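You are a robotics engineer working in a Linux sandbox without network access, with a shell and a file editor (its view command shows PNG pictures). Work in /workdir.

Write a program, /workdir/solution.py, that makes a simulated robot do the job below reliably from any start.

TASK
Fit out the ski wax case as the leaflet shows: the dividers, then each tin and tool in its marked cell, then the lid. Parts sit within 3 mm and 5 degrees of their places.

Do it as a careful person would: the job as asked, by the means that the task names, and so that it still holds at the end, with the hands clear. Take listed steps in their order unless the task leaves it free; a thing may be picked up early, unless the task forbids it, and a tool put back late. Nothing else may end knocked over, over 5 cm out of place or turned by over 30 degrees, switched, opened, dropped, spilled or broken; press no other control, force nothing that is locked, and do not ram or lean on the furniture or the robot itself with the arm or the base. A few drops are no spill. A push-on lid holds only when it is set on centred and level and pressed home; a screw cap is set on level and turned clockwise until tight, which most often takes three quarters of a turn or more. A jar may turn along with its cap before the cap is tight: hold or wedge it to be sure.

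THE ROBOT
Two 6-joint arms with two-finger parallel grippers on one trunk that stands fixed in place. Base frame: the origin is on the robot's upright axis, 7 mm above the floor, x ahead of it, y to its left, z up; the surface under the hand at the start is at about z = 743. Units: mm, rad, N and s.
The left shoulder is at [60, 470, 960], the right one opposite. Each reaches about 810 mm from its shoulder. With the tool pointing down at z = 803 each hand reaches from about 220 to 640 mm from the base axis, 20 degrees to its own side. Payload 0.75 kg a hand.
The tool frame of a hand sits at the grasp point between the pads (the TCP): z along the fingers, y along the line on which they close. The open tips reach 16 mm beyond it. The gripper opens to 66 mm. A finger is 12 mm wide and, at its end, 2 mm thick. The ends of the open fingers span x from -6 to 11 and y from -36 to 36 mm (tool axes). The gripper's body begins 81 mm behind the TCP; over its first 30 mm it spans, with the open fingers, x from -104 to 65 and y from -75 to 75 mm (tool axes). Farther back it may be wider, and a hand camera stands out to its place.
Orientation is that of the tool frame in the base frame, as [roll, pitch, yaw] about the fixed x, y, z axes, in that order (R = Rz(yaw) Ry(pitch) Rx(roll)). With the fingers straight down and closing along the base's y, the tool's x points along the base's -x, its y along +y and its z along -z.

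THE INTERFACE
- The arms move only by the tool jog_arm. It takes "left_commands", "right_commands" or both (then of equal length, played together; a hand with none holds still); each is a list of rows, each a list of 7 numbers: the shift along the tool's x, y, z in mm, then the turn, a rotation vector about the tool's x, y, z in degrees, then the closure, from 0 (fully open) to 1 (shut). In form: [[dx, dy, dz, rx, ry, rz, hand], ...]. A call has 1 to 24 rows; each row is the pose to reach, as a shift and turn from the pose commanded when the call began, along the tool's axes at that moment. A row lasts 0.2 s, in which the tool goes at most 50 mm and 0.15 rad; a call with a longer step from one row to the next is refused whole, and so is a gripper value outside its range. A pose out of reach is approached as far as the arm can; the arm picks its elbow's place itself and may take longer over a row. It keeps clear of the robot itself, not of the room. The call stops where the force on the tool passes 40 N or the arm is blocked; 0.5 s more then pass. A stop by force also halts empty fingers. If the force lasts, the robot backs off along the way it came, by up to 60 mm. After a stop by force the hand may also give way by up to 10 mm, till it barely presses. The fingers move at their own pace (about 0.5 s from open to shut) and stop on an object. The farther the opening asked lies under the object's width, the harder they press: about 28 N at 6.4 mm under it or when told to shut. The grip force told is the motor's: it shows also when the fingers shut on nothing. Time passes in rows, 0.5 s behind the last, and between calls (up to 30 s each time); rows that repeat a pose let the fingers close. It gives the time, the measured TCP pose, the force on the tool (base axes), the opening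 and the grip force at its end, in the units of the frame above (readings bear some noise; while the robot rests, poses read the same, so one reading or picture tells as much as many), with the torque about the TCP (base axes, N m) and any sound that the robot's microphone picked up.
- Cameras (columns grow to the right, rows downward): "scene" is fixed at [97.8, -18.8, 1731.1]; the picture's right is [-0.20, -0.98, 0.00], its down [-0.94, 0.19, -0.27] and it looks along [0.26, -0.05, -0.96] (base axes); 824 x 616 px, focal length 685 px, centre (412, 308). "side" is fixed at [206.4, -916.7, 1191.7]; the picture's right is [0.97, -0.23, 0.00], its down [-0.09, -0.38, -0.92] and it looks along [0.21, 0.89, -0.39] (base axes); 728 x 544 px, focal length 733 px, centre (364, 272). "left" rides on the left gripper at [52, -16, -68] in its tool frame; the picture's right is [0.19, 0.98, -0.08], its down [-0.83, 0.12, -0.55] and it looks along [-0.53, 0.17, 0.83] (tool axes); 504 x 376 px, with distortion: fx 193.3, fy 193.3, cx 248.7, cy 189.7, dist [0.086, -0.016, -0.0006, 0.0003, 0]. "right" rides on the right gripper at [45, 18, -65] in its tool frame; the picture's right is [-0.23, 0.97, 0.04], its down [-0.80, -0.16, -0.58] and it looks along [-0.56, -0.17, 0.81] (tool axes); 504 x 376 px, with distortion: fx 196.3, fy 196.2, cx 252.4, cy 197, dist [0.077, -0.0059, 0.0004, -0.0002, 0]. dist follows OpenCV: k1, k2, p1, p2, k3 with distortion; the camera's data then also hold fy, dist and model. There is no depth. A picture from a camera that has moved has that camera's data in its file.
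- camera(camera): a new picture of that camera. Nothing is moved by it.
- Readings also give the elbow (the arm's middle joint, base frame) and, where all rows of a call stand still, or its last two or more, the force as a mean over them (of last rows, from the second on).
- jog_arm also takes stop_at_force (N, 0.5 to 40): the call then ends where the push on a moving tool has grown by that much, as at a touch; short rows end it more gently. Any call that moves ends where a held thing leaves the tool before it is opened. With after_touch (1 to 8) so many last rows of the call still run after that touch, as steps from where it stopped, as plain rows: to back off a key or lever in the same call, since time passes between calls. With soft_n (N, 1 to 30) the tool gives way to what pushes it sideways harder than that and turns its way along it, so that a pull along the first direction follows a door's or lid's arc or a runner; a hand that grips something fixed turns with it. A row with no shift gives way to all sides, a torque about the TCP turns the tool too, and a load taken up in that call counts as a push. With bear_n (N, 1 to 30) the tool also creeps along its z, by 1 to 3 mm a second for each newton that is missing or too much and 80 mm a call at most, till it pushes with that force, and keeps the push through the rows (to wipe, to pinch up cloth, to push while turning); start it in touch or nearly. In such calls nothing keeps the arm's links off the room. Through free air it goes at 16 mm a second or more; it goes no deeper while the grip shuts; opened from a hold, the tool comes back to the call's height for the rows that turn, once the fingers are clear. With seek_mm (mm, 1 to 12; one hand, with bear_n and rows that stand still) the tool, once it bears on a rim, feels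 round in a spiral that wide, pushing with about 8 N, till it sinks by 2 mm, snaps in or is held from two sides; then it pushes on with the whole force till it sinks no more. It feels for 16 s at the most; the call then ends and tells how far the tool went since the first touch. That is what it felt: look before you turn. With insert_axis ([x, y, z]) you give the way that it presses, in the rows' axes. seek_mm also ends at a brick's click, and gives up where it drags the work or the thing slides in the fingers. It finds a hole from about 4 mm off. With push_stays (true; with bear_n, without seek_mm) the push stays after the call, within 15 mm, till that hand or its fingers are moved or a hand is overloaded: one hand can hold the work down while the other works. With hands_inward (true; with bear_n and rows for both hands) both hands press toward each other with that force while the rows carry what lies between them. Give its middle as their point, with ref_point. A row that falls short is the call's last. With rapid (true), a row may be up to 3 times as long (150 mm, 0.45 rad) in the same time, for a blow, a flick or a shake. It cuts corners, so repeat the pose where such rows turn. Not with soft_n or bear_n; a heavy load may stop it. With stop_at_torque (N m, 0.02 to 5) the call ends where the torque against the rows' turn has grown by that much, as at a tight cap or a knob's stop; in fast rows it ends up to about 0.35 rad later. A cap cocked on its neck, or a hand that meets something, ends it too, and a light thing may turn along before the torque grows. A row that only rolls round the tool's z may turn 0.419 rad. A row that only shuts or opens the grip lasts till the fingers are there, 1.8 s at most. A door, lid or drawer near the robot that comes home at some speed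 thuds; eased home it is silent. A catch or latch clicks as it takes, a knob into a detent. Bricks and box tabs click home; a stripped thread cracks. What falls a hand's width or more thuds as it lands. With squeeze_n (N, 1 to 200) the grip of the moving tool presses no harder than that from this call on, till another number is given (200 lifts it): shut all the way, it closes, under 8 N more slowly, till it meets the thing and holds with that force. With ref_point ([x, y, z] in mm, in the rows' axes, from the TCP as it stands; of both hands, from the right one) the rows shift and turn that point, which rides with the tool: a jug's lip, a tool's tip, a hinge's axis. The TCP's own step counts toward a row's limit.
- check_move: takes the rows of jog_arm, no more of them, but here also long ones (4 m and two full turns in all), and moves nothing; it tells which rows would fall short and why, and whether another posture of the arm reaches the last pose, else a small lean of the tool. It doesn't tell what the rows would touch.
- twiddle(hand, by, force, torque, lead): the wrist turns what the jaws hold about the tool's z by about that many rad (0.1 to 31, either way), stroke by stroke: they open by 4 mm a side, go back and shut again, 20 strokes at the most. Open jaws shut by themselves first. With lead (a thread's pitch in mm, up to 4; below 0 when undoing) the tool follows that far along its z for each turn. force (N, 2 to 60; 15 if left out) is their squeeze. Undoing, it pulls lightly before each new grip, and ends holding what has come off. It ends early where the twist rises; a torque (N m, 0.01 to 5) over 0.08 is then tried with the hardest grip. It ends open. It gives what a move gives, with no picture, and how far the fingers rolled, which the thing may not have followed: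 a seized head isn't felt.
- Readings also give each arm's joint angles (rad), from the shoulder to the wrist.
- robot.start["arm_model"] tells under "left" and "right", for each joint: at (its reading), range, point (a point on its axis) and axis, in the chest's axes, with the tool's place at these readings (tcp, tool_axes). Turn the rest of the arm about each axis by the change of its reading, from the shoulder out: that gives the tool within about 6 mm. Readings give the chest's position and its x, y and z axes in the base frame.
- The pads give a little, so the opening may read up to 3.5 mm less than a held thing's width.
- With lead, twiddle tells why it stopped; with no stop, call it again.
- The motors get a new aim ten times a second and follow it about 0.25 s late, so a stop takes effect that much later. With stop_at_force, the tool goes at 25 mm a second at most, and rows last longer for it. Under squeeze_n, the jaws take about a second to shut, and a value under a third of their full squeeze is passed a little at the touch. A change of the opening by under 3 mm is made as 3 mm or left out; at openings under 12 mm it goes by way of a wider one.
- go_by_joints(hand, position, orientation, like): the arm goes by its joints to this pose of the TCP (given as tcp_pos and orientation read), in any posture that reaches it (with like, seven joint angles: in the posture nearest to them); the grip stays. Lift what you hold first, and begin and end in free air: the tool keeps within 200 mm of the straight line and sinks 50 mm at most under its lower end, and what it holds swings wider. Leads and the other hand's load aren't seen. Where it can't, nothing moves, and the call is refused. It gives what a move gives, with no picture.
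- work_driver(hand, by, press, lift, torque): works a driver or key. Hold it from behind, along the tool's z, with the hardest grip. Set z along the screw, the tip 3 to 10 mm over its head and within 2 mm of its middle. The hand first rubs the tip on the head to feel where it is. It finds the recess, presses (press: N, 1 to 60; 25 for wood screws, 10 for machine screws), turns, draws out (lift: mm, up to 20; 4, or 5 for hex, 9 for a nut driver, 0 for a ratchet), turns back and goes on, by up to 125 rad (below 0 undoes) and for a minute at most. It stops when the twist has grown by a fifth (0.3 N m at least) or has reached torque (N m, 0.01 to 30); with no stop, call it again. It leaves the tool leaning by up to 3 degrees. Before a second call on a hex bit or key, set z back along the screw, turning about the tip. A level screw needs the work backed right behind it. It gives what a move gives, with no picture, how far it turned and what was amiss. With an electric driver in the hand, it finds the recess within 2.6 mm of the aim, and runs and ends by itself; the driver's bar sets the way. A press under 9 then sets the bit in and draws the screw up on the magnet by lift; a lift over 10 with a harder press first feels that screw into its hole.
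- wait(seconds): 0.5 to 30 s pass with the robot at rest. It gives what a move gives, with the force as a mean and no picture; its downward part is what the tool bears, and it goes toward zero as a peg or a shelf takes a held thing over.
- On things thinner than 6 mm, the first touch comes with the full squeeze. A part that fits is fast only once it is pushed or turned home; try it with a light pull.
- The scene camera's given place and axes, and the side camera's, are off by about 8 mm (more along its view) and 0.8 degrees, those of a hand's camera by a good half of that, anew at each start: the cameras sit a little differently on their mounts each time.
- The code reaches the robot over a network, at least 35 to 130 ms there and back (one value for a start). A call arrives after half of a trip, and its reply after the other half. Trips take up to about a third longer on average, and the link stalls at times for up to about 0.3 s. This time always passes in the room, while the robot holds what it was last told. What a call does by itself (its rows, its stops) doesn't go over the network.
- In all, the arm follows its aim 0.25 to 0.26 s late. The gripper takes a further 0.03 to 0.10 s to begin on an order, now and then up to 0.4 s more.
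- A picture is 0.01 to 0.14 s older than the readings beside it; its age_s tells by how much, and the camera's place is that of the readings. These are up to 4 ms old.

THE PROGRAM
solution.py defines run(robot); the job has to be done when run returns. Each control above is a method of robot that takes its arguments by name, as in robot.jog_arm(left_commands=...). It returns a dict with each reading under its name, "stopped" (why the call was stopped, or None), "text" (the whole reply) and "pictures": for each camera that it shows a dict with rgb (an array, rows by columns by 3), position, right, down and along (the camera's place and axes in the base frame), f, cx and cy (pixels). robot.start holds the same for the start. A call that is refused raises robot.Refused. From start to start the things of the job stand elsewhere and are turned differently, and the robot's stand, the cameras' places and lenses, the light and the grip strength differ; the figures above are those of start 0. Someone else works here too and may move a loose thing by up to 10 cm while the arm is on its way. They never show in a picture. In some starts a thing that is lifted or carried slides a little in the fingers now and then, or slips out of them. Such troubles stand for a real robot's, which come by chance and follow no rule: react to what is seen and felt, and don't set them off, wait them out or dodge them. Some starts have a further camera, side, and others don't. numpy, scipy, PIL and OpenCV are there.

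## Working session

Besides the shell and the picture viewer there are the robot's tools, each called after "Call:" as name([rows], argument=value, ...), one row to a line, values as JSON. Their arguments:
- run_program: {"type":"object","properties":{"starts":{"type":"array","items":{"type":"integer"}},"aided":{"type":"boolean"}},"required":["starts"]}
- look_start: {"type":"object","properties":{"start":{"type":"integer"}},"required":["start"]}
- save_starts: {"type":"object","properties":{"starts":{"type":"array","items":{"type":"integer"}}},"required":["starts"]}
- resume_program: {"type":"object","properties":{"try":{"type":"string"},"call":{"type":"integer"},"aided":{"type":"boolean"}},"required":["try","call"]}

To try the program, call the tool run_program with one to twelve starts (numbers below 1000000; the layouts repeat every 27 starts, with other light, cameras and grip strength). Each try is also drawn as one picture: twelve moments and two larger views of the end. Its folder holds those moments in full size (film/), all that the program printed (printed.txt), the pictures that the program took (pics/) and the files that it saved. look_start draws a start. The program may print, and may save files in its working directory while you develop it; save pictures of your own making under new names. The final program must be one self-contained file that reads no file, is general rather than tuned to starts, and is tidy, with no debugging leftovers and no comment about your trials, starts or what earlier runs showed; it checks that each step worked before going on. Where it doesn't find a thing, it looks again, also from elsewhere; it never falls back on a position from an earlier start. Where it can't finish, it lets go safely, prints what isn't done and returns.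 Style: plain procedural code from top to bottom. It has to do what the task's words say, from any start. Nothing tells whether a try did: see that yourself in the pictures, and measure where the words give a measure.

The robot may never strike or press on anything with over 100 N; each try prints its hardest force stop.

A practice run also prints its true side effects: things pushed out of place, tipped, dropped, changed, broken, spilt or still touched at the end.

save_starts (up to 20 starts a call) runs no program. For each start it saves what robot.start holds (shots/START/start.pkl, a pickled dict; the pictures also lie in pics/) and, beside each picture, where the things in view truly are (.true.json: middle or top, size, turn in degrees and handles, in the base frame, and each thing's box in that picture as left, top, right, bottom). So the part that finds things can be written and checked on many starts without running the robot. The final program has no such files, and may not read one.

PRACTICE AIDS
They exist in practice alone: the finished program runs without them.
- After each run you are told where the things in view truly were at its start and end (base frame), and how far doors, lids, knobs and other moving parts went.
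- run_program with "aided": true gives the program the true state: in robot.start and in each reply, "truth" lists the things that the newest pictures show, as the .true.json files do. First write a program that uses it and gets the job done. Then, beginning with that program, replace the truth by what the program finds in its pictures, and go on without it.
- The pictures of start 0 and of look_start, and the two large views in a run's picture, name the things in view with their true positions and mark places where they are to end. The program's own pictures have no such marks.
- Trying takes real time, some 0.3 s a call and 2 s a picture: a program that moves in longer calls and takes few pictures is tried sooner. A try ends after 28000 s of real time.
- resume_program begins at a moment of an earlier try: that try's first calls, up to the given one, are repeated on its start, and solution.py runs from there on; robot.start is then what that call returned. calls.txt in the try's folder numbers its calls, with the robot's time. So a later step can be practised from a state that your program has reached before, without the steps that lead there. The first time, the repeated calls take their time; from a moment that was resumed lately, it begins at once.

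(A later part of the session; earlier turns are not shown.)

```bash
cd /workdir && wc -l src/* && cat build.py && cat src/a_geometry.py
```

```text
  191 src/a_geometry.py
  294 src/b_vision.py
  220 src/c_arms.py
  176 src/d_survey.py
  188 src/e_plan.py
  101 src/f_ready.py
  267 src/g_work.py
 1437 total
import glob,sys
s=''.join(open(f).read() for f in sorted(glob.glob('/workdir/src/[a-y]_*.py')))
if 'final' in sys.argv: s=''.join(l for l in s.splitlines(True) if '#DBG' not in l)
else: s+=open('/workdir/dev/hooks.py').read()
open('/workdir/solution.py','w').write(s);compile(s,'s','exec');print(s.count('\n'),'lines')
"""Fits out the ski wax case: dividers, tins, tools and lid, in the leaflet's order.

Lengths are in mm, angles in rad, poses are 4x4 matrices. The world frame has the base frame's axes and is tied
to the case as it is first seen, with z = 0 on the felt that it stands on.
"""
import itertools

import cv2
import numpy as np
from scipy.ndimage import gaussian_filter1d, maximum_filter
from scipy.optimize import least_squares
from scipy.spatial import ConvexHull
from scipy.spatial.transform import Rotation

# ---------------------------------------------------------------- poses

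DEG = np.pi / 180
X, Y, Z = np.eye(3)
inv = np.linalg.inv


def norm(v):
    return np.sqrt((np.asarray(v) ** 2).sum(-1))


def unit(v):
    return np.asarray(v) / (norm(v)[..., None] + 1e-12)


def shift(x=0.0, y=0.0, z=0.0):
    x, y, z = np.broadcast_arrays(x, y, z)
    T = np.tile(np.eye(4), x.shape + (1, 1))
    T[..., 0, 3], T[..., 1, 3], T[..., 2, 3] = x, y, z
    return T


def turn(axis, angle):
    i, j = {'x': (1, 2), 'y': (2, 0), 'z': (0, 1)}[axis]
    T = np.tile(np.eye(4), np.shape(angle) + (1, 1))
    T[..., i, i] = T[..., j, j] = np.cos(angle)
    T[..., j, i], T[..., i, j] = np.sin(angle), -np.sin(angle)
    return T


def twist(v):
    T = shift(*v[:3])
    T[:3, :3] = Rotation.from_rotvec(v[3:]).as_matrix()
    return T


def untwist(T):
    return np.concatenate([T[..., :3, 3], Rotation.from_matrix(T[..., :3, :3]).as_rotvec()], -1)


def apply(T, points):
    return np.asarray(points, float) @ np.swapaxes(T[..., :3, :3], -1, -2) + (
        T[:3, 3] if T.ndim == 2 else T[..., None, :3, 3])


def nudged(T, v):
    """T shifted by v[:3] and turned by v[3:] about its own origin, along the outer axes."""
    return shift(*T[:3, 3]) @ twist(v) @ shift(*-T[:3, 3]) @ T


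def heading(T):
    return np.arctan2(T[1, 0], T[0, 0])


def grid(*axes):
    return np.stack(np.meshgrid(*axes, indexing='ij'), -1).reshape(-1, len(axes)).astype(float)


# ---------------------------------------------------------------- the kit

# Hue (degrees), its spread, and the ranges of saturation and brightness.
COLOURS = {
    'blue': (213, 25, .2, 1, .25, 1), 'green': (130, 32, .2, 1, .3, 1), 'white': (0, 999, 0, .16, .45, 1),
    'yellow': (54, 13, .3, 1, .35, 1), 'red': (0, 16, .3, 1, .3, 1), 'purple': (282, 28, .18, 1, .2, 1),
    'birch': (46, 15, .1, .65, .5, 1), 'cherry': (26, 19, .3, .92, .3, 1), 'cork': (40, 18, .15, .8, .35, 1),
    'black': (0, 999, 0, .22, 0, .5), 'orange': (24, 15, .45, 1, .45, 1), 'leather': (21, 14, .42, .95, .2, 1),
    'brass': (42, 12, .5, 1, .3, 1), 'walnut': (20, 18, .25, .9, .08, .72), 'cream': (45, 60, 0, .35, .5, 1),
    'felt': (115, 48, .06, .6, .08, .7),
}
RIM, FLOOR, TABLE = 32, 6, -8
DIVIDERS = ('long', 'short')
COLUMNS, ROWS = (-64.5, -19.5, 45), (-45, 0, 45)
LONG_GROOVES, SHORT_GROOVES = (-22.5, 22.5), (-42, 3)
TIN_CELLS = dict(zip(('blue', 'green', 'white', 'yellow', 'red', 'purple'), itertools.product(COLUMNS, ROWS)))

# The parts: the leaflet's step, name, shape, colour, and the seat's x and y in the case.
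PARTS = ([(2, 'long divider', 'long', 'birch', (0, y)) for y in LONG_GROOVES]
         + [(3, 'short divider', 'short', 'cherry', (x, 0)) for x in SHORT_GROOVES]
         + [(4, colour + ' tin', 'tin', colour, TIN_CELLS[colour]) for colour in ('white', 'green', 'blue')]
         + [(5, colour + ' tin', 'tin', colour, TIN_CELLS[colour]) for colour in ('purple', 'red', 'yellow')]
         + [(6, 'cork', 'cork', 'cork', (45, 45)), (6, 'brush', 'brush', 'black', (45, -45)),
            (7, 'flask', 'flask', 'orange', (45, 0)), (8, 'lid', 'lid', 'leather', (0, 0))])


def box(x0, x1, y0, y1, z0, z1, colour=''):
    return np.array([[x0, y0], [x1, y0], [x1, y1], [x0, y1]], float), z0, z1, colour


def block(length, width, z0, z1, colour=''):
    return box(-length / 2, length / 2, -width / 2, width / 2, z0, z1, colour)


def cylinder(radius, z0, z1, colour=''):
    angles = np.arange(24) * np.pi / 12
    return 1.005 * radius * np.c_[np.cos(angles), np.sin(angles)], z0, z1, colour


def between(half, gaps, width=6.2):
    """The stretches of a strip that remain beside its grooves or notches."""
    return np.r_[-half, np.add.outer(gaps, [-width / 2, width / 2]).ravel(), half].reshape(-1, 2)


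def depth_outside(shape, points):
    """About how far points (in the shape's frame) lie outside the shape; negative inside."""
    return np.maximum.reduceat(points @ shape['normals'].T - shape['offsets'], shape['first'], -1).min(-1)


def make_shape(scale, prisms, prints=(), pitch=4.5, rounding=0.0):
    """Planes, edge samples and face samples of upright prisms, with flat prints on them. The origin is midway up."""
    middle = max(p[2] for p in prisms) / 2
    normals, offsets, first, corners, edges, faces, colours = [], [], [], [], [], [], []
    for outline, z0, z1, colour in list(prisms) + list(prints):
        low, high = (np.c_[outline, np.full(len(outline), z - middle)] * scale for z in (z0, z1))
        sides = np.cross(unit(np.roll(low, -1, 0) - low), Z)
        lines, centre = [], high.mean(0)
        for k, side in enumerate(sides):
            after = (k + 1) % len(sides)
            lines.append((high[k], high[after], side if z1 > z0 else Z, Z, False))
            count = min(int(norm(high[k] - high[after]) / pitch / 2) + 1, 12)
            for u in (np.arange(count) + .5) / count:
                p, drop = high[k] + u * (high[after] - high[k]), low[k] - high[k]
                faces += [(*centre + v * (p - centre), *Z) for v in (.45, .78)]
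                if z1 > z0:
                    faces += [(*centre + v * (p - centre) + drop, *-Z) for v in (.45, .78)]
                    faces += [(*p + v * drop, *side) for v in (.2, .5, .8)]
            if z1 > z0:
                lines += [(low[k], low[after], side, -Z, False), (low[k], high[k], sides[k - 1], side, len(sides) > 4)]
        colours += [colour] * (len(faces) - len(colours))
        for a, b, one, other, smooth in lines:
            length, curved = norm(b - a), len(sides) > 4
            count = int(np.clip(round(length / pitch * (1 if z1 > z0 else 1.6)), 1 if curved else 4, 24))
            edges += [(*(a + b) / 2 + u * (length - 4) * unit(b - a), *unit(b - a), *one, *other, smooth,
                       length + 9 * curved) for u in (np.arange(count) + .5) / count - .5]
        if z1 > z0:
            first.append(len(normals))
            normals += [*sides, Z, -Z]
            offsets += [*(sides * low).sum(1), high[0, 2], -low[0, 2]]
            corners += [*low, *high]
    corners, edges, faces = np.array(corners), np.array(edges), np.array(faces)
    shape = dict(normals=np.array(normals), offsets=np.array(offsets), first=first, half=corners.max(0),
                 corners=corners[ConvexHull(corners).vertices])
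    across = .3 * (edges[:, 6:9] - edges[:, 9:12])
    bare = np.minimum(depth_outside(shape, edges[:, :3] + across), depth_outside(shape, edges[:, :3] - across)) > 0
    outer = depth_outside(shape, faces[:, :3] + .3 * faces[:, 3:]) > 0
    edges[:, :3] -= rounding * (edges[:, 6:9] + edges[:, 9:12]) * (1 - edges[:, 12:13])
    return dict(shape, rounding=rounding, edges=edges[bare], faces=faces[outer], colours=np.array(colours)[outer])


def make_shapes(scale):
    walls = [block(203, 164, 0, FLOOR)]
    for s in (-1, 1):
        walls += [box(*sorted((88 * s, 92 * s)), -72.5, 72.5, FLOOR, RIM),
                  box(-88, 88, *sorted((68.5 * s, 72.5 * s)), FLOOR, RIM)]
        walls += [box(*sorted((84.5 * s, 88 * s)), a, b, FLOOR, RIM) for a, b in between(68.5, LONG_GROOVES)]
        walls += [box(a, b, *sorted((65 * s, 68.5 * s)), FLOOR, RIM) for a, b in between(84.5, SHORT_GROOVES)]
    prisms = dict(
        long=[block(174.8, 5, 0, 13)] + [box(a, b, -2.5, 2.5, 13, 26) for a, b in between(87.4, SHORT_GROOVES)],
        short=[block(135.8, 5, 13, 26)] + [box(a, b, -2.5, 2.5, 0, 13) for a, b in between(67.9, LONG_GROOVES)],
        tin=[cylinder(18, 0, 54)],
        brush=[block(75, 36, 18, 50), block(68, 31, 0, 18, 'any')],
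        cork=[block(75, 36, 0, 50)],
        flask=[block(75, 36, 0, 35), cylinder(12.5, 35, 55, 'white')],
        lid=[block(199, 160, 0, 65), cylinder(6, 65, 74, 'any'), cylinder(13, 74, 88, 'brass')])
    shapes = {kind: make_shape(scale, parts, rounding=dict(long=0, short=0, tin=.2).get(kind, .5))
              for kind, parts in prisms.items()}
    return dict(shapes, case=make_shape(scale, walls, case_labels()),
                board=make_shape(scale, [block(720, 310, 0, -TABLE)], [block(703, 293, -TABLE, -TABLE)], pitch=15),
                stands=make_shape(scale, [box(x - 7, x + 7, y - 10, y + 10, 0, 9)
                                          for x, y in grid([-49, 49], [-67.5, -22.5, 22.5, 67.5])], pitch=15),
                leaflet=make_shape(scale, [block(420, 350, 0, 30)], pitch=15))


def case_labels():
    return ([box(x - 13, x + 13, y - 10, y + 10, 6.5, 6.5, colour) for colour, (x, y) in TIN_CELLS.items()]
            + [box(16, 74, y - 8, y + 8, 6.5, 6.5, 'cream') for y in ROWS])
```

```bash
cd /workdir && cat src/b_vision.py src/c_arms.py
```

```text
# ---------------------------------------------------------------- seeing

def camera_pose(picture):
    u, _, v = np.linalg.svd(np.array([picture['right'], picture['down'], picture['along']], float).T)
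    T = shift(*picture['position'])
    T[:3, :3] = u @ v
    return T


def make_view(picture, T, gains=1.0):
    rgb = np.minimum(np.asarray(picture['rgb']) * gains, 255).astype(np.float32)
    free = np.zeros(rgb.shape[:2], np.uint8)
    free[4:-4, 4:-4] = 1
    return dict(T=T, rgb=rgb, free=free, dist=picture.get('dist'),
                focal=np.array([picture['f'], picture.get('fy', picture['f'])]),
                centre=np.array([picture['cx'], picture['cy']]) - .4)


def project(view, points):
    v = (points - view['T'][:3, 3]) @ view['T'][:3, :3]
    ab = v[..., :2] / np.maximum(v[..., 2:], 1e-2)
    if view['dist'] is not None:
        k1, k2, p1, p2 = view['dist'][:4]
        ab = np.clip(ab, -20, 20)
        r2 = np.minimum((ab ** 2).sum(-1, keepdims=True), 3)
        ab = ab * (1 + k1 * r2 + k2 * r2 ** 2 + 2 * ab @ [[p2], [p1]]) + r2 * [p2, p1]
    return ab * view['focal'] + view['centre']


def sample(image, pixels, mode=cv2.INTER_LINEAR):
    if pixels.size == 0:
        return np.zeros(pixels.shape[:-1] + image.shape[2:], image.dtype)
    where = np.clip(pixels, -1e4, 1e4).astype(np.float32).reshape(len(pixels), -1, 2)
    return cv2.remap(image, where, None, mode).reshape(pixels.shape[:-1] + image.shape[2:])


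def is_free(view, pixels):
    return sample(view['free'], pixels, cv2.INTER_NEAREST) > 0


def mask_out(view, corners, hem=9):
    """Marks the part of the picture that a convex body hides."""
    corners = corners[ConvexHull(project(dict(view, dist=None), corners)).vertices]
    outline = np.linspace(corners, np.roll(corners, -1, 0), 10, axis=1).reshape(-1, 3)
    outline = [np.clip(project(view, outline), -5000, 5000).round().astype(np.int32)]
    cv2.fillPoly(view['free'], outline, 0)
    cv2.polylines(view['free'], outline, True, 0, hem)


def in_sight(view, points, things):
    """Which points lie in the free part of the picture with none of the things before them."""
    seen, eye = is_free(view, project(view, points)), view['T'][:3, 3]
    rays = unit(eye - points)
    for thing in things:
        shape, back = thing['shape'], inv(thing['T'])
        near = np.flatnonzero(seen & (norm(np.cross(rays, thing['T'][:3, 3] - eye)) < norm(shape['half'])))
        start = apply(back, points[near]) @ shape['normals'].T - shape['offsets']
        rate = apply(back, eye) @ shape['normals'].T - shape['offsets'] - start + 1e-9
        enter = np.maximum.reduceat(np.where(rate < 0, -start / rate, 0), shape['first'], 1)
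        leave = np.minimum.reduceat(np.where(rate > 0, -start / rate, 1), shape['first'], 1)
        seen[near] = (enter >= leave).all(1)
    return seen


def likeness(rgb, colour, lit=1):
    """How well each pixel agrees with a named colour, from 0 to 1, allowing for glare and, unless lit, for shade."""
    hue, spread, s0, s1, v0, v1 = COLOURS[colour]
    h, s, v = cv2.cvtColor(rgb.reshape(1, -1, 3).astype(np.float32) / 255, cv2.COLOR_RGB2HSV)[0].T
    s0, s1 = s0 * (1 - (.4 + .5 * lit) * np.interp(v, (.65, .9), (0, 1))), s1 + .015 / (v + .01) + .25 * (1 - lit) * (spread < 999)
    miss = (np.maximum(abs((h - hue + 180) % 360 - 180) - spread, 0) / (7 + .4 / (s * v + .01))) ** 2
    miss += ((s - np.clip(s, s0, s1)) / .08) ** 2 + ((v - np.clip(v, v0 * (.25 + .75 * lit), v1)) / .15) ** 2
    return np.exp(-miss).reshape(rgb.shape[:-1])


def mark_backdrop(view, board, things):
    """Adds to the view how much each pixel differs from the felt, border or table that would lie bare there."""
    rows, columns = view['free'].shape
    rays = (grid(range(rows), range(columns))[:, ::-1] - view['centre']) / view['focal']
    if view['dist'] is not None:
        rays = cv2.undistortPoints(rays[None], np.eye(3), np.array(view['dist'], float)).reshape(-1, 2)
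    T = shift(z=-board['shape']['half'][2]) @ inv(board['T']) @ view['T']
    rays = np.c_[rays, np.ones(len(rays))] @ T[:3, :3].T
    ground = (T[:2, 3] + rays[:, :2] * T[2, 3] / np.maximum(-rays[:, 2:], .01)).reshape(rows, columns, 2)
    beyond = (abs(ground) - board['shape']['half'][:2]).max(2)
    bare = dict(view, free=view['free'].copy())
    for thing in things:
        mask_out(bare, apply(thing['T'], thing['shape']['corners']))
    r, g, b = np.moveaxis(np.log(cv2.GaussianBlur(view['rgb'], (0, 0), .7) + 12), 2, 0)
    tone = np.stack([r - g, g - b, np.maximum(r, g)], 2)
    view['novel'] = np.ones((rows, columns), np.float32)
    for start, end in ((-999, -9.5), (-6, -2), (6, 40)):
        known = tone[(beyond > start) & (beyond < end) & (bare['free'] > 0)]
        if len(known):
            off = tone - np.median(known, 0)
            off[..., 2] *= np.where(off[..., 2] < 0, .3, 1)
            off /= np.clip(5 * np.median(abs(known - np.median(known, 0)), 0), [.1, .13, .3], [.16, .25, .7])
            here = (beyond > start - 5) & (beyond < end + (5 if end < 0 else 1e9))
            view['novel'][here] = np.minimum(view['novel'], 1 - np.exp(-norm(off) ** 4))[here]


def visible_edges(view, thing, others):
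    """Edge samples of a thing that the view shows: points, pixels, and normals in the picture."""
    T, edges = thing['T'], thing['shape']['edges']
    to_eye = apply(inv(T), view['T'][:3, 3]) - edges[:, :3]
    one, other = (to_eye * edges[:, 6:9]).sum(1) > 0, (to_eye * edges[:, 9:12]).sum(1) > 0
    edges = edges[np.where(edges[:, 12] > 0, one ^ other, one | other)]
    outward = edges[:, 6:9] + edges[:, 9:12]
    seen = in_sight(view, apply(T, edges[:, :3] + (thing['shape']['rounding'] + .3) * outward), [thing] + others)
    edges, outward = edges[seen], outward[seen]
    points = apply(T, edges[:, :3])
    pixels = project(view, points)
    normals = unit(project(view, apply(T, edges[:, :3] + .1 * edges[:, 3:6])) - pixels)[:, ::-1] * [1, -1]
    normals *= np.sign(((project(view, apply(T, edges[:, :3] + .1 * outward)) - pixels) * normals).sum(1) + 1e-9)[:, None]
    return points, pixels, normals, edges


def edge_profiles(view, thing, others, reach):
    """Edge strength along each sample's normal (in half pixels), and how the sample moves with the thing."""
    points, pixels, normals, edges = visible_edges(view, thing, others)
    line = pixels[:, None] + normals[:, None] * np.arange(-reach, reach + .1, .5)[:, None]
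    run = np.minimum(.2 * edges[:, 13] * view['focal'][0] / norm(points - view['T'][:3, 3]), 1.7)
    along = (normals[:, ::-1] * [1, -1] * run[:, None])[:, None]
    profiles = np.array([sample(view['rgb'], line + k * along) for k in (-1, 0, 1)])
    slopes = 2 * gaussian_filter1d(profiles, 1.3, axis=2, order=1)
    slope = np.maximum(norm(slopes.mean(0)) - gaussian_filter1d(norm(slopes - slopes.mean(0)).mean(0), 2, axis=1), .01)
    slope *= is_free(view, line) * (128 / (gaussian_filter1d(profiles[1].max(2), 8, axis=1) + 20)) ** .5
    by_shift = np.stack([((project(view, points + .1 * e) - pixels) * normals).sum(1) * 10 for e in (X, Y, Z)], 1)
    return slope, np.c_[by_shift, np.cross(points - thing['T'][:3, 3], by_shift)], edges


def all_profiles(views, thing, others, reach):
    return [np.concatenate(part) for part in zip(*[edge_profiles(view, thing, others, reach) for view in views])]


def saturate(slope):
    return slope / (slope + 12)


def fit(views, thing, others, spread, axes=np.eye(3)):
    """The pose near the thing's own at which its edges best meet those in the views.

    spread tells how far it may be off: three shifts and three turns, along the given axes."""
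    basis = np.kron(np.eye(2), axes) * spread
    start = thing['T']
    slope, moves, _ = all_profiles(views, thing, others, 24)
    if len(slope) < 8:
        return start
    rng = np.random.default_rng(0)
    some = rng.permutation(len(slope))[:300]
    strength, moves = saturate(slope[some]), 2 * moves[some] @ basis
    width = np.percentile(norm(moves), 80)
    rarity = (np.maximum(unit(moves) @ unit(moves).T, 0) ** 2).sum(1).clip(4) ** -.5
    strength *= (rarity / rarity.mean())[:, None]
    tries, radius = rng.normal(size=(1200, 6)) * np.linspace(0, 1.4, 1200)[:, None] ** .5, 1
    while True:
        table = gaussian_filter1d(strength, max(.8, width * radius / 6), axis=1)
        index = np.clip(48.5 + tries @ moves.T, 0, 96).astype(int)
        score = table[np.arange(len(some)), index].mean(1) - .004 * (tries ** 2).sum(1)
        best = tries[np.argsort(-score)[:12]]
        radius *= .5
        if radius * width < .6:
            break
        tries = np.r_[best, np.repeat(best, 40, 0) + rng.normal(size=(480, 6)) * radius * .7]
    x = best[0]
    for reach in (3, 2.5, 2):
        slope, moves, _ = all_profiles(views, dict(thing, T=nudged(start, basis @ x)), others, reach)
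        rows, steps = np.arange(len(slope)), np.arange(-reach, reach + .1, .5)
        peaks = (slope[:, 1:-1] >= slope[:, :-2]) & (slope[:, 1:-1] > slope[:, 2:]) & (slope.min(1) > 0)[:, None]
        k = (peaks * saturate(slope[:, 1:-1]) * np.exp(-(steps[1:-1] / reach) ** 2)).argmax(1) + 1
        a, b, c = slope[rows, k - 1], slope[rows, k], slope[rows, k + 1]
        offset = steps[k] + np.clip(.25 * (a - c) / (a - 2 * b + c - 1e-9), -.5, .5)
        J, step = moves @ basis, np.zeros(6)
        for soft in (1, .6, .4, .4):
            weight = peaks[rows, k - 1] * saturate(b) ** 2 / (1 + ((offset - J @ step) / soft) ** 2) * 4
            step = np.linalg.solve(J.T * weight @ J + np.eye(6), J.T @ (weight * offset) - x)
        x = x + step
    return nudged(start, basis @ x)


def colour_match(views, thing, others):
    """The share of the thing's visible faces that has its colours, and the share of its near side in sight."""
    T, shape, total, seen, agreeing = thing['T'], thing['shape'], 1e-6, 1e-9, 0
    points, normals = apply(T, shape['faces'][:, :3]), shape['faces'][:, 3:] @ T[:3, :3].T
    for view in views:
        facing = (unit(view['T'][:3, 3] - points) * normals).sum(1)
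        front, facing = (facing > .1) & (shape['colours'] != 'any'), np.minimum(facing, .35)
        total += facing[front].sum()
        front[front] = in_sight(view, (points + .3 * normals)[front], [thing] + others)
        seen += facing[front].sum()
        for colour in set(shape['colours'][front]):
            these = front & (shape['colours'] == colour)
            pixels = project(view, points[these])
            like = likeness(sample(view['rgb'], pixels), colour or thing['colour'], normals[these, 2].clip(0, 1))
            agreeing += facing[these] @ (like * (.3 + .7 * sample(view['novel'], pixels) if 'novel' in view else 1))
    return agreeing / seen, seen / total


def edge_match(views, thing, others):
    """How clearly the views show edges where the thing has them, with extra weight on its least clear sides."""
    slope, moves, _ = all_profiles(views, thing, others, 3)
    if len(slope) < 8:
        return 0
    peak = slope[:, 4:9].max(1)
    clear = np.minimum(1.4 * saturate(peak), 1) * (peak >= np.maximum(slope[:, 3], slope[:, 9]))
    sides = np.maximum(unit(moves[:, :3]) @ np.c_[thing['T'][:3, :3], -thing['T'][:3, :3]], 0) ** 4
    return .6 * clear.mean() + .4 * np.sort((clear @ sides + clear.mean()) / (sides.sum(0) + 1))[:2].mean()


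def overflow(view, thing, others):
    """How much of the thing's colour goes on beyond its outline, on its worst side."""
    T, shape, worst = thing['T'], thing['shape'], 0
    for side in np.r_[np.eye(3), -np.eye(3)]:
        points = apply(T, shape['faces'][shape['faces'][:, 3:] @ side > .8, :3] + 7 * side)
        rays = unit(points - view['T'][:3, 3])
        seen = in_sight(view, points + rays * 200, [thing] + others)
        if abs(T[2, :3] @ side) < .5 and seen.sum() > 1:
            pixels = project(view, points[seen])
            like = likeness(sample(view['rgb'], pixels), thing['colour'], .5) * sample(view['novel'], pixels)
            worst = max(worst, like.mean())
    return worst


def rectify(view, T, half, step):
    """The picture laid out on the xy plane of T: colours, free mask, and each cell's place."""
    xs, ys = (np.arange(-h, h + .1, step) for h in half)
    points = apply(T, grid(xs, ys, [0])).reshape(len(xs), len(ys), 3)
    pixels = project(view, points)
    return sample(view['rgb'], pixels), is_free(view, pixels), points


def find_labels(view, T, radius, turns, scale):
    """Searches for the case's printed floor round the pose T; gives the match and the case's pose."""
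    paints = dict(blue=(70, 110, 200), green=(90, 180, 110), white=(200, 200, 200), yellow=(200, 190, 40),
                  red=(230, 90, 90), purple=(170, 100, 210), cream=(190, 180, 150))
    wood, best = (110, 75, 50), (-1, T)
    pattern = np.full((170, 130, 3), wood, np.float32)
    for outline, _, _, colour in case_labels():
        (x0, y0), (x1, y1) = (outline[[0, 2]] + [85, 65]).astype(int)
        pattern[x0:x1, y0:y1] = paints[colour]
    pattern = cv2.resize(pattern, None, fx=.5, fy=.5, interpolation=cv2.INTER_AREA)
    view = dict(view, rgb=cv2.GaussianBlur(view['rgb'], (0, 0), 1))
    for angle in turns:
        plane = T @ turn('z', angle) @ shift(z=(FLOOR - RIM / 2) * scale)
        rgb, free, points = rectify(view, plane, (85 + radius, 65 + radius), 2 * scale)
        rgb[~free] = wood
        _, value, _, (j, i) = cv2.minMaxLoc(cv2.matchTemplate(rgb, pattern, cv2.TM_CCOEFF_NORMED))
        if value > best[0]:
            best = value, shift(*points[i + 42, j + 32] - plane[:3, 3]) @ T @ turn('z', angle)
    return best


def outline_candidates(view, thing, rest, centre, half):
    """Poses, turned from the rest pose about the upright, where the thing's outline and colour seem to show."""
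    kind, upright = thing['kind'], abs(rest[2, 2]) > .9
    step, count = (3.5, 3) if kind == 'lid' else (2, 7)
    size = abs(rest[:3, :3]) @ thing['shape']['half']
    level = size[2] * (1 if kind == 'tin' and not upright else 1.5 if kind in ('flask', 'lid') and upright else 2)
    rgb, free, points = rectify(view, shift(*centre[:2], level), half, step)
    dx, dy = (cv2.Sobel(rgb, -1, i, 1 - i) / 8 for i in (0, 1))
    power = (dx ** 2 + dy ** 2).sum(2) + 1e-6
    strength = 1.5 * saturate(power ** .5) ** 2 * free
    middles = project(view, points + (kind == 'tin') * (size[2] - level) * Z)
    maps = [strength, strength * (dx ** 2 - dy ** 2).sum(2) / power, strength * (2 * dx * dy).sum(2) / power,
            likeness(sample(view['rgb'], middles), thing['colour'], .7) * free * (.2 + .8 * sample(view['novel'], middles))]
    reach = np.arange(-(norm(size[:2]) + 9) // step, (norm(size[:2]) + 9) // step + 2) * step
    cells = grid(reach, reach, [0]).reshape(len(reach), len(reach), 3)
    is_round = kind == 'tin' and upright
    angles = np.zeros(1) if is_round else np.arange(0, np.pi, max(3.5 / size[:2].max(), 3 * DEG))
    scores = []
    for angle in angles:
        if is_round:
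            outside, normal, share = norm(cells) - size[0], np.arctan2(cells[..., 1], cells[..., 0]), 1
        else:
            beyond = abs(apply(turn('z', -angle), cells))[..., :2] - size[:2]
            outside, normal, share = beyond.max(2), angle + beyond.argmax(2) * np.pi / 2, size[beyond.argmax(2)] ** .6
        line, inner, outer = np.exp(-(outside / step) ** 2) * share, outside < -.5, (abs(outside - 6) < 3) * share
        line = line / line.sum()
        kernels = [.3 * line, .7 * line * np.cos(2 * normal), .7 * line * np.sin(2 * normal),
                   inner / inner.sum() - .5 * outer / outer.sum()]
        scores.append(sum(cv2.filter2D(m.astype(np.float32), -1, k.astype(np.float32), borderType=cv2.BORDER_CONSTANT)
                          for m, k in zip(maps, kernels)))
    best, which = np.max(scores, 0), np.argmax(scores, 0)
    peaks = np.argwhere(best == maximum_filter(best, 13))
    peaks = peaks[np.argsort(-best[tuple(peaks.T)])]
    poses = []
    for i, j in peaks:
        T = shift(*points[i, j, :2], size[2]) @ turn('z', angles[which[i, j]]) @ rest
        if all(depth_outside(thing['shape'], apply(inv(P), T[:3, 3])) > 3 for P in poses):
            poses.append(T)
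        if len(poses) == count:
            break
    return poses


# ---------------------------------------------------------------- the arms

LOWER = np.array([-3.0, -1.7, .45, -2.2, .25, -2.95])
UPPER = np.array([3.0, 1.19, 2.7, 2.2, 2.1, 2.95])
UPPER_ARM, ELBOW_SET, FOREARM, HAND = np.hypot(59.55, 300), np.arctan2(59.55, 300), 300, 199.8
OPEN = 66
FINGER = np.array([[x, y, z] for z, xs, ys in ((16, (-1.5, 9), (0, 2.5)), (-38, (-10, 25), (1, 24)),
                                               (-52, (-14, 25), (1, 27)), (-81, (-20, 15), (1, 27)))
                   for x in xs for y in ys])
# The rest of the hand as boxes in the tool frame: rail, camera, the block opposite it, and the wrist.
HAND_BOXES = [((-25, 25), (-76, 76), (-112, -80)), ((30, 75), (-32, 32), (-112, -55)),
              ((-106, -20), (-30, 30), (-150, -80)), ((-50, 60), (-45, 45), (-230, -110))]
HAND_BALLS = np.array([[0, 0, -150, 58], [0, 0, -100, 55], [0, 0, -50, 55], [0, 0, -8, 42], [0, 50, -96, 38],
                       [0, -50, -96, 38], [-68, 0, -115, 56], [52, 0, -85, 45]])
# How far an arm may differ from its readings: base shift and turn, joint zeros, joint flex, camera shift and turn.
ARM_SPREAD = np.r_[[15] * 3, .008, .008, .02, .01, .018, .014, .04, .03, .04, [.004] * 4, [3.5] * 3, [.005] * 3]


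def forward(q):
    q = np.moveaxis(q, -1, 0)
    return (turn('z', q[0]) @ turn('y', q[1] + ELBOW_SET) @ shift(z=UPPER_ARM) @ turn('y', q[2] - ELBOW_SET)
            @ shift(z=FOREARM) @ turn('z', q[3]) @ turn('y', q[4]) @ turn('z', q[5]) @ shift(z=HAND))


def backward(T):
    x, y, z = np.moveaxis(T[..., :3, 3] - HAND * T[..., :3, 2], -1, 0)
    bend = np.arccos(np.clip((x * x + y * y + z * z - UPPER_ARM ** 2 - FOREARM ** 2) / (2 * UPPER_ARM * FOREARM), -1, 1))
    able = np.maximum(bend, LOWER[2] - ELBOW_SET - .03)
    lean = np.arctan2(np.hypot(x, y), z) - np.arctan2(FOREARM * np.sin(able), UPPER_ARM + FOREARM * np.cos(able))
    W = turn('y', -lean - able) @ turn('z', -np.arctan2(y, x)) @ T
    return np.stack([np.arctan2(y, x), lean - ELBOW_SET, bend + ELBOW_SET, np.arctan2(W[..., 1, 2], W[..., 0, 2]),
                     np.arccos(np.clip(W[..., 2, 2], -1, 1)), np.arctan2(W[..., 2, 1], -W[..., 2, 0])], -1)


def weight_torque(q):
    """What the arm's own weight puts on each joint, in N m."""
    q = np.moveaxis(q, -1, 0)
    s, c = np.sin(q[1] + q[2]), np.cos(q[1] + q[2])
    elbow = 3.68 * s + .71 * (c * np.cos(q[3]) * np.sin(q[4]) + s * np.cos(q[4]))
    return np.stack([0 * s, elbow + 6.3 * np.sin(q[1] + ELBOW_SET), elbow, -.71 * s * np.sin(q[3]) * np.sin(q[4]),
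                     .71 * (s * np.cos(q[3]) * np.cos(q[4]) + c * np.sin(q[4])), 0 * s], -1)


def joint_error(arm, q):
    return arm['errors'][6:12] + np.r_[0, arm['errors'][12:16], 0] * weight_torque(q)


def tool_pose(arm, q=None):
    """Where the tool truly is at these joint readings."""
    q = arm['q'] if q is None else q
    return arm['base'] @ twist(arm['errors'][:6]) @ forward(q + joint_error(arm, q))


def joints_for(arm, T):
    q = backward(inv(arm['base'] @ twist(arm['errors'][:6])) @ T)
    return q - joint_error(arm, q - joint_error(arm, q))


def joint_room(q):
    return np.minimum(q - LOWER, UPPER - q).min(-1)


def camera_mount(arm):
    return nudged(arm['mount'], arm['errors'][16:])


def read_pose(reply, name):
    T = shift(*reply[name + '_tcp_pos'])
    T[:3, :3] = Rotation.from_euler('xyz', reply[name + '_orientation']).as_matrix()
    return T


def make_arm(start, name, side):
    return dict(name=name, side=side, shoulder=shift(*np.add(start['chest position'], [60, 470 * side, 0])),
                mount=inv(read_pose(start, name)) @ camera_pose(start['pictures'][name]),
                errors=np.zeros(len(ARM_SPREAD)), gains=np.ones(3), opening=OPEN, held=None, parked=False)


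def take_readings(job, reply):
    for arm in job['arms']:
        arm['q'] = backward(inv(arm['shoulder']) @ read_pose(reply, arm['name']))
        arm['width'] = reply[arm['name'] + '_gripper_width']
        arm['force'] = np.array(reply[arm['name'] + '_contact_force'])
        if arm['held']:
            arm['held']['T'] = tool_pose(arm) @ arm['hold']
    return reply['stopped']


def go_by_joints(job, arm, q):
    """A move through free air, after which the commanded pose is known afresh."""
    T = arm['shoulder'] @ forward(q)
    like = np.insert(q * [-arm['side'], 1, 1, -arm['side'], 1, -arm['side']], 2, 0)
    try:
        reply = job['robot'].go_by_joints(hand=arm['name'], position=T[:3, 3].tolist(), like=like.tolist(),
                                          orientation=Rotation.from_matrix(T[:3, :3]).as_euler('xyz').tolist())
    except job['robot'].Refused:
        note('REFUSED go_by_joints')  #DBG
        return False
    arm['command'] = q
    return not take_readings(job, reply)


def send(job, arm, commands, **options):
    """Plays joint commands as rows. False if the robot stopped them."""
    rows = [arm['command']]
    for q in commands:
        step = untwist(inv(forward(rows[-1])) @ forward(q))
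        rows += list(np.linspace(rows[-1], q, int(max(norm(step[:3]) / 45, norm(step[3:]) / .135)) + 2)[1:])
    arm['parked'] = False
    for k in range(1, len(rows), 24):
        steps = untwist(inv(forward(arm['command'])) @ forward(np.array(rows[k:k + 24]))) / np.repeat([1, DEG], 3)
        steps = np.c_[steps, np.full(len(steps), np.clip(1 - arm['opening'] / OPEN, 0, 1))]
        if take_readings(job, job['robot'].jog_arm(**{arm['name'] + '_commands': steps.tolist()}, **options)):
            arm['command'] = arm['q']
            go_by_joints(job, arm, np.clip(joints_for(arm, shift(z=15) @ tool_pose(arm)), LOWER, UPPER))
            return False
        arm['command'] = rows[k:k + 24][-1]
    return True


def friction(q):
    """How far each joint rests from its command under the arm's weight, and its play to either side of that."""
    load = weight_torque(q)
    return (-([0, 3.5, 0, 0, 0, 0] + [0, 2.8, 1.8, 0, 0, 0] * load) / 1000,
            ([2.7, 8, 8, 2.5, 4.5, 2.5] + [0, 1.7, 0, 0, 0, 0] * load) / 1000)


def follow(job, arm, path):
    """Takes the joints along a path, with each command led by what the joint loses to weight and friction."""
    lead, last, commands = arm['command'] - arm['q'], arm['q'], []
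    for q in np.clip(path, LOWER - .03, UPPER + .03):
        sag, play = friction(q)
        missing = sag + np.sign(q - last) * play - lead
        lead = lead + missing * np.minimum(abs(q - last) / np.where(missing * (q - last) > 0, .003, .04), 1)
        commands.append(np.clip(q + lead, LOWER - .045, UPPER + .03))
        last = q
    return send(job, arm, commands)


def line(A, B, step):
    """Poses from after A up to B, at most step mm apart."""
    v = np.r_[B[:3, 3] - A[:3, 3], untwist(B @ inv(A))[3:]]
    count = int(max(norm(v[:3]), 300 * norm(v[3:])) / step) + 1
    return np.array([nudged(A, v * k / count) for k in range(1, count + 1)])


def move(job, arm, T, step=20, within=None):
    """A straight move; with within, it is repeated until the tool is that near its aim sideways."""
    for _ in range(6 if within else 1):
        if not follow(job, arm, joints_for(arm, line(tool_pose(arm), T, step))):
            return False
        miss, askew = tool_pose(arm)[:3, 3] - T[:3, 3], untwist(tool_pose(arm) @ inv(T))[3:]
        note('   move', within, miss, askew / DEG)  #DBG
        if not within or norm(np.r_[miss * [1, 1, .3], askew * [20, 20, 60]]) < within:
            break
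    return True


def set_fingers(job, arm, opening):
    arm['opening'] = opening
    return send(job, arm, [arm['command']] * 2)


def hand_view(job, arm):
    picture = job['robot'].camera(camera=arm['name'])['pictures'][arm['name']]
    view = placed_hand_view(arm, picture, arm['q'])
    if not other_arm(job, arm)['parked']:
        mask_arm(view, other_arm(job, arm))
    return view


def placed_hand_view(arm, picture, q):
    view = make_view(picture, tool_pose(arm, q) @ camera_mount(arm), arm['gains'])
    for side in (-1, 1):
        mask_out(view, apply(tool_pose(arm, q), (FINGER + Y * arm['width'] / 2) * [1, side, 1]))
    return view


def scene_view(job):
    view = make_view(job['robot'].camera(camera='scene')['pictures']['scene'], job['scene pose'], job['scene gains'])
    for arm in job['arms']:
        mask_arm(view, arm)
    return view


def other_arm(job, arm):
    return job['arms'][arm is job['arms'][0]]


def joint_places(arm, q):
    """Where the shoulder, elbow and wrist are."""
    elbow = arm['base'] @ turn('z', q[0]) @ turn('y', q[1] + ELBOW_SET) @ shift(z=UPPER_ARM)
    return [T[:3, 3] for T in (arm['base'], elbow, tool_pose(arm, q) @ shift(z=-HAND))]


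def mask_arm(view, arm):
    T = tool_pose(arm)
    joints = [grid(*[(-45, 45)] * 3) + place for place in joint_places(arm, arm['q'])]
    for corners in ([apply(T, grid(*span)) for span in HAND_BOXES] + [np.vstack(joints[:2]), np.vstack(joints[1:])]
                    + [apply(T, (FINGER + Y * arm['width'] / 2) * [1, side, 1]) for side in (-1, 1)]):
        if apply(inv(view['T']), corners)[:, 2].min() > 10:
            mask_out(view, corners)


def arms_apart(arm, q, other, other_q):
    """About how far apart the two arms are in these postures."""
    def spheres(arm, q):
        shoulder, elbow, wrist = joint_places(arm, q)
        return np.r_[np.linspace(shoulder, elbow, 5), np.linspace(elbow, wrist, 7), apply(tool_pose(arm, q), HAND_BALLS[:, :3])]
    radii = np.r_[[52] * 12, HAND_BALLS[:, 3]]
    return (norm(spheres(arm, q)[:, None] - spheres(other, other_q)) - radii - radii[:, None]).min()


def looking_poses(arm, target, distances, slants):
    """Tool poses from which the hand's camera sees the target clear of the fingers."""
    side, slant, distance, roll = grid(np.arange(0, 360, 30) * DEG, slants, distances, np.arange(0, 360, 30) * DEG).T
    return (shift(*target) @ turn('z', side) @ turn('y', slant) @ shift(z=distance) @ turn('z', roll)
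            @ turn('y', 192 * DEG) @ shift(*-camera_mount(arm)[:3, 3]))
```

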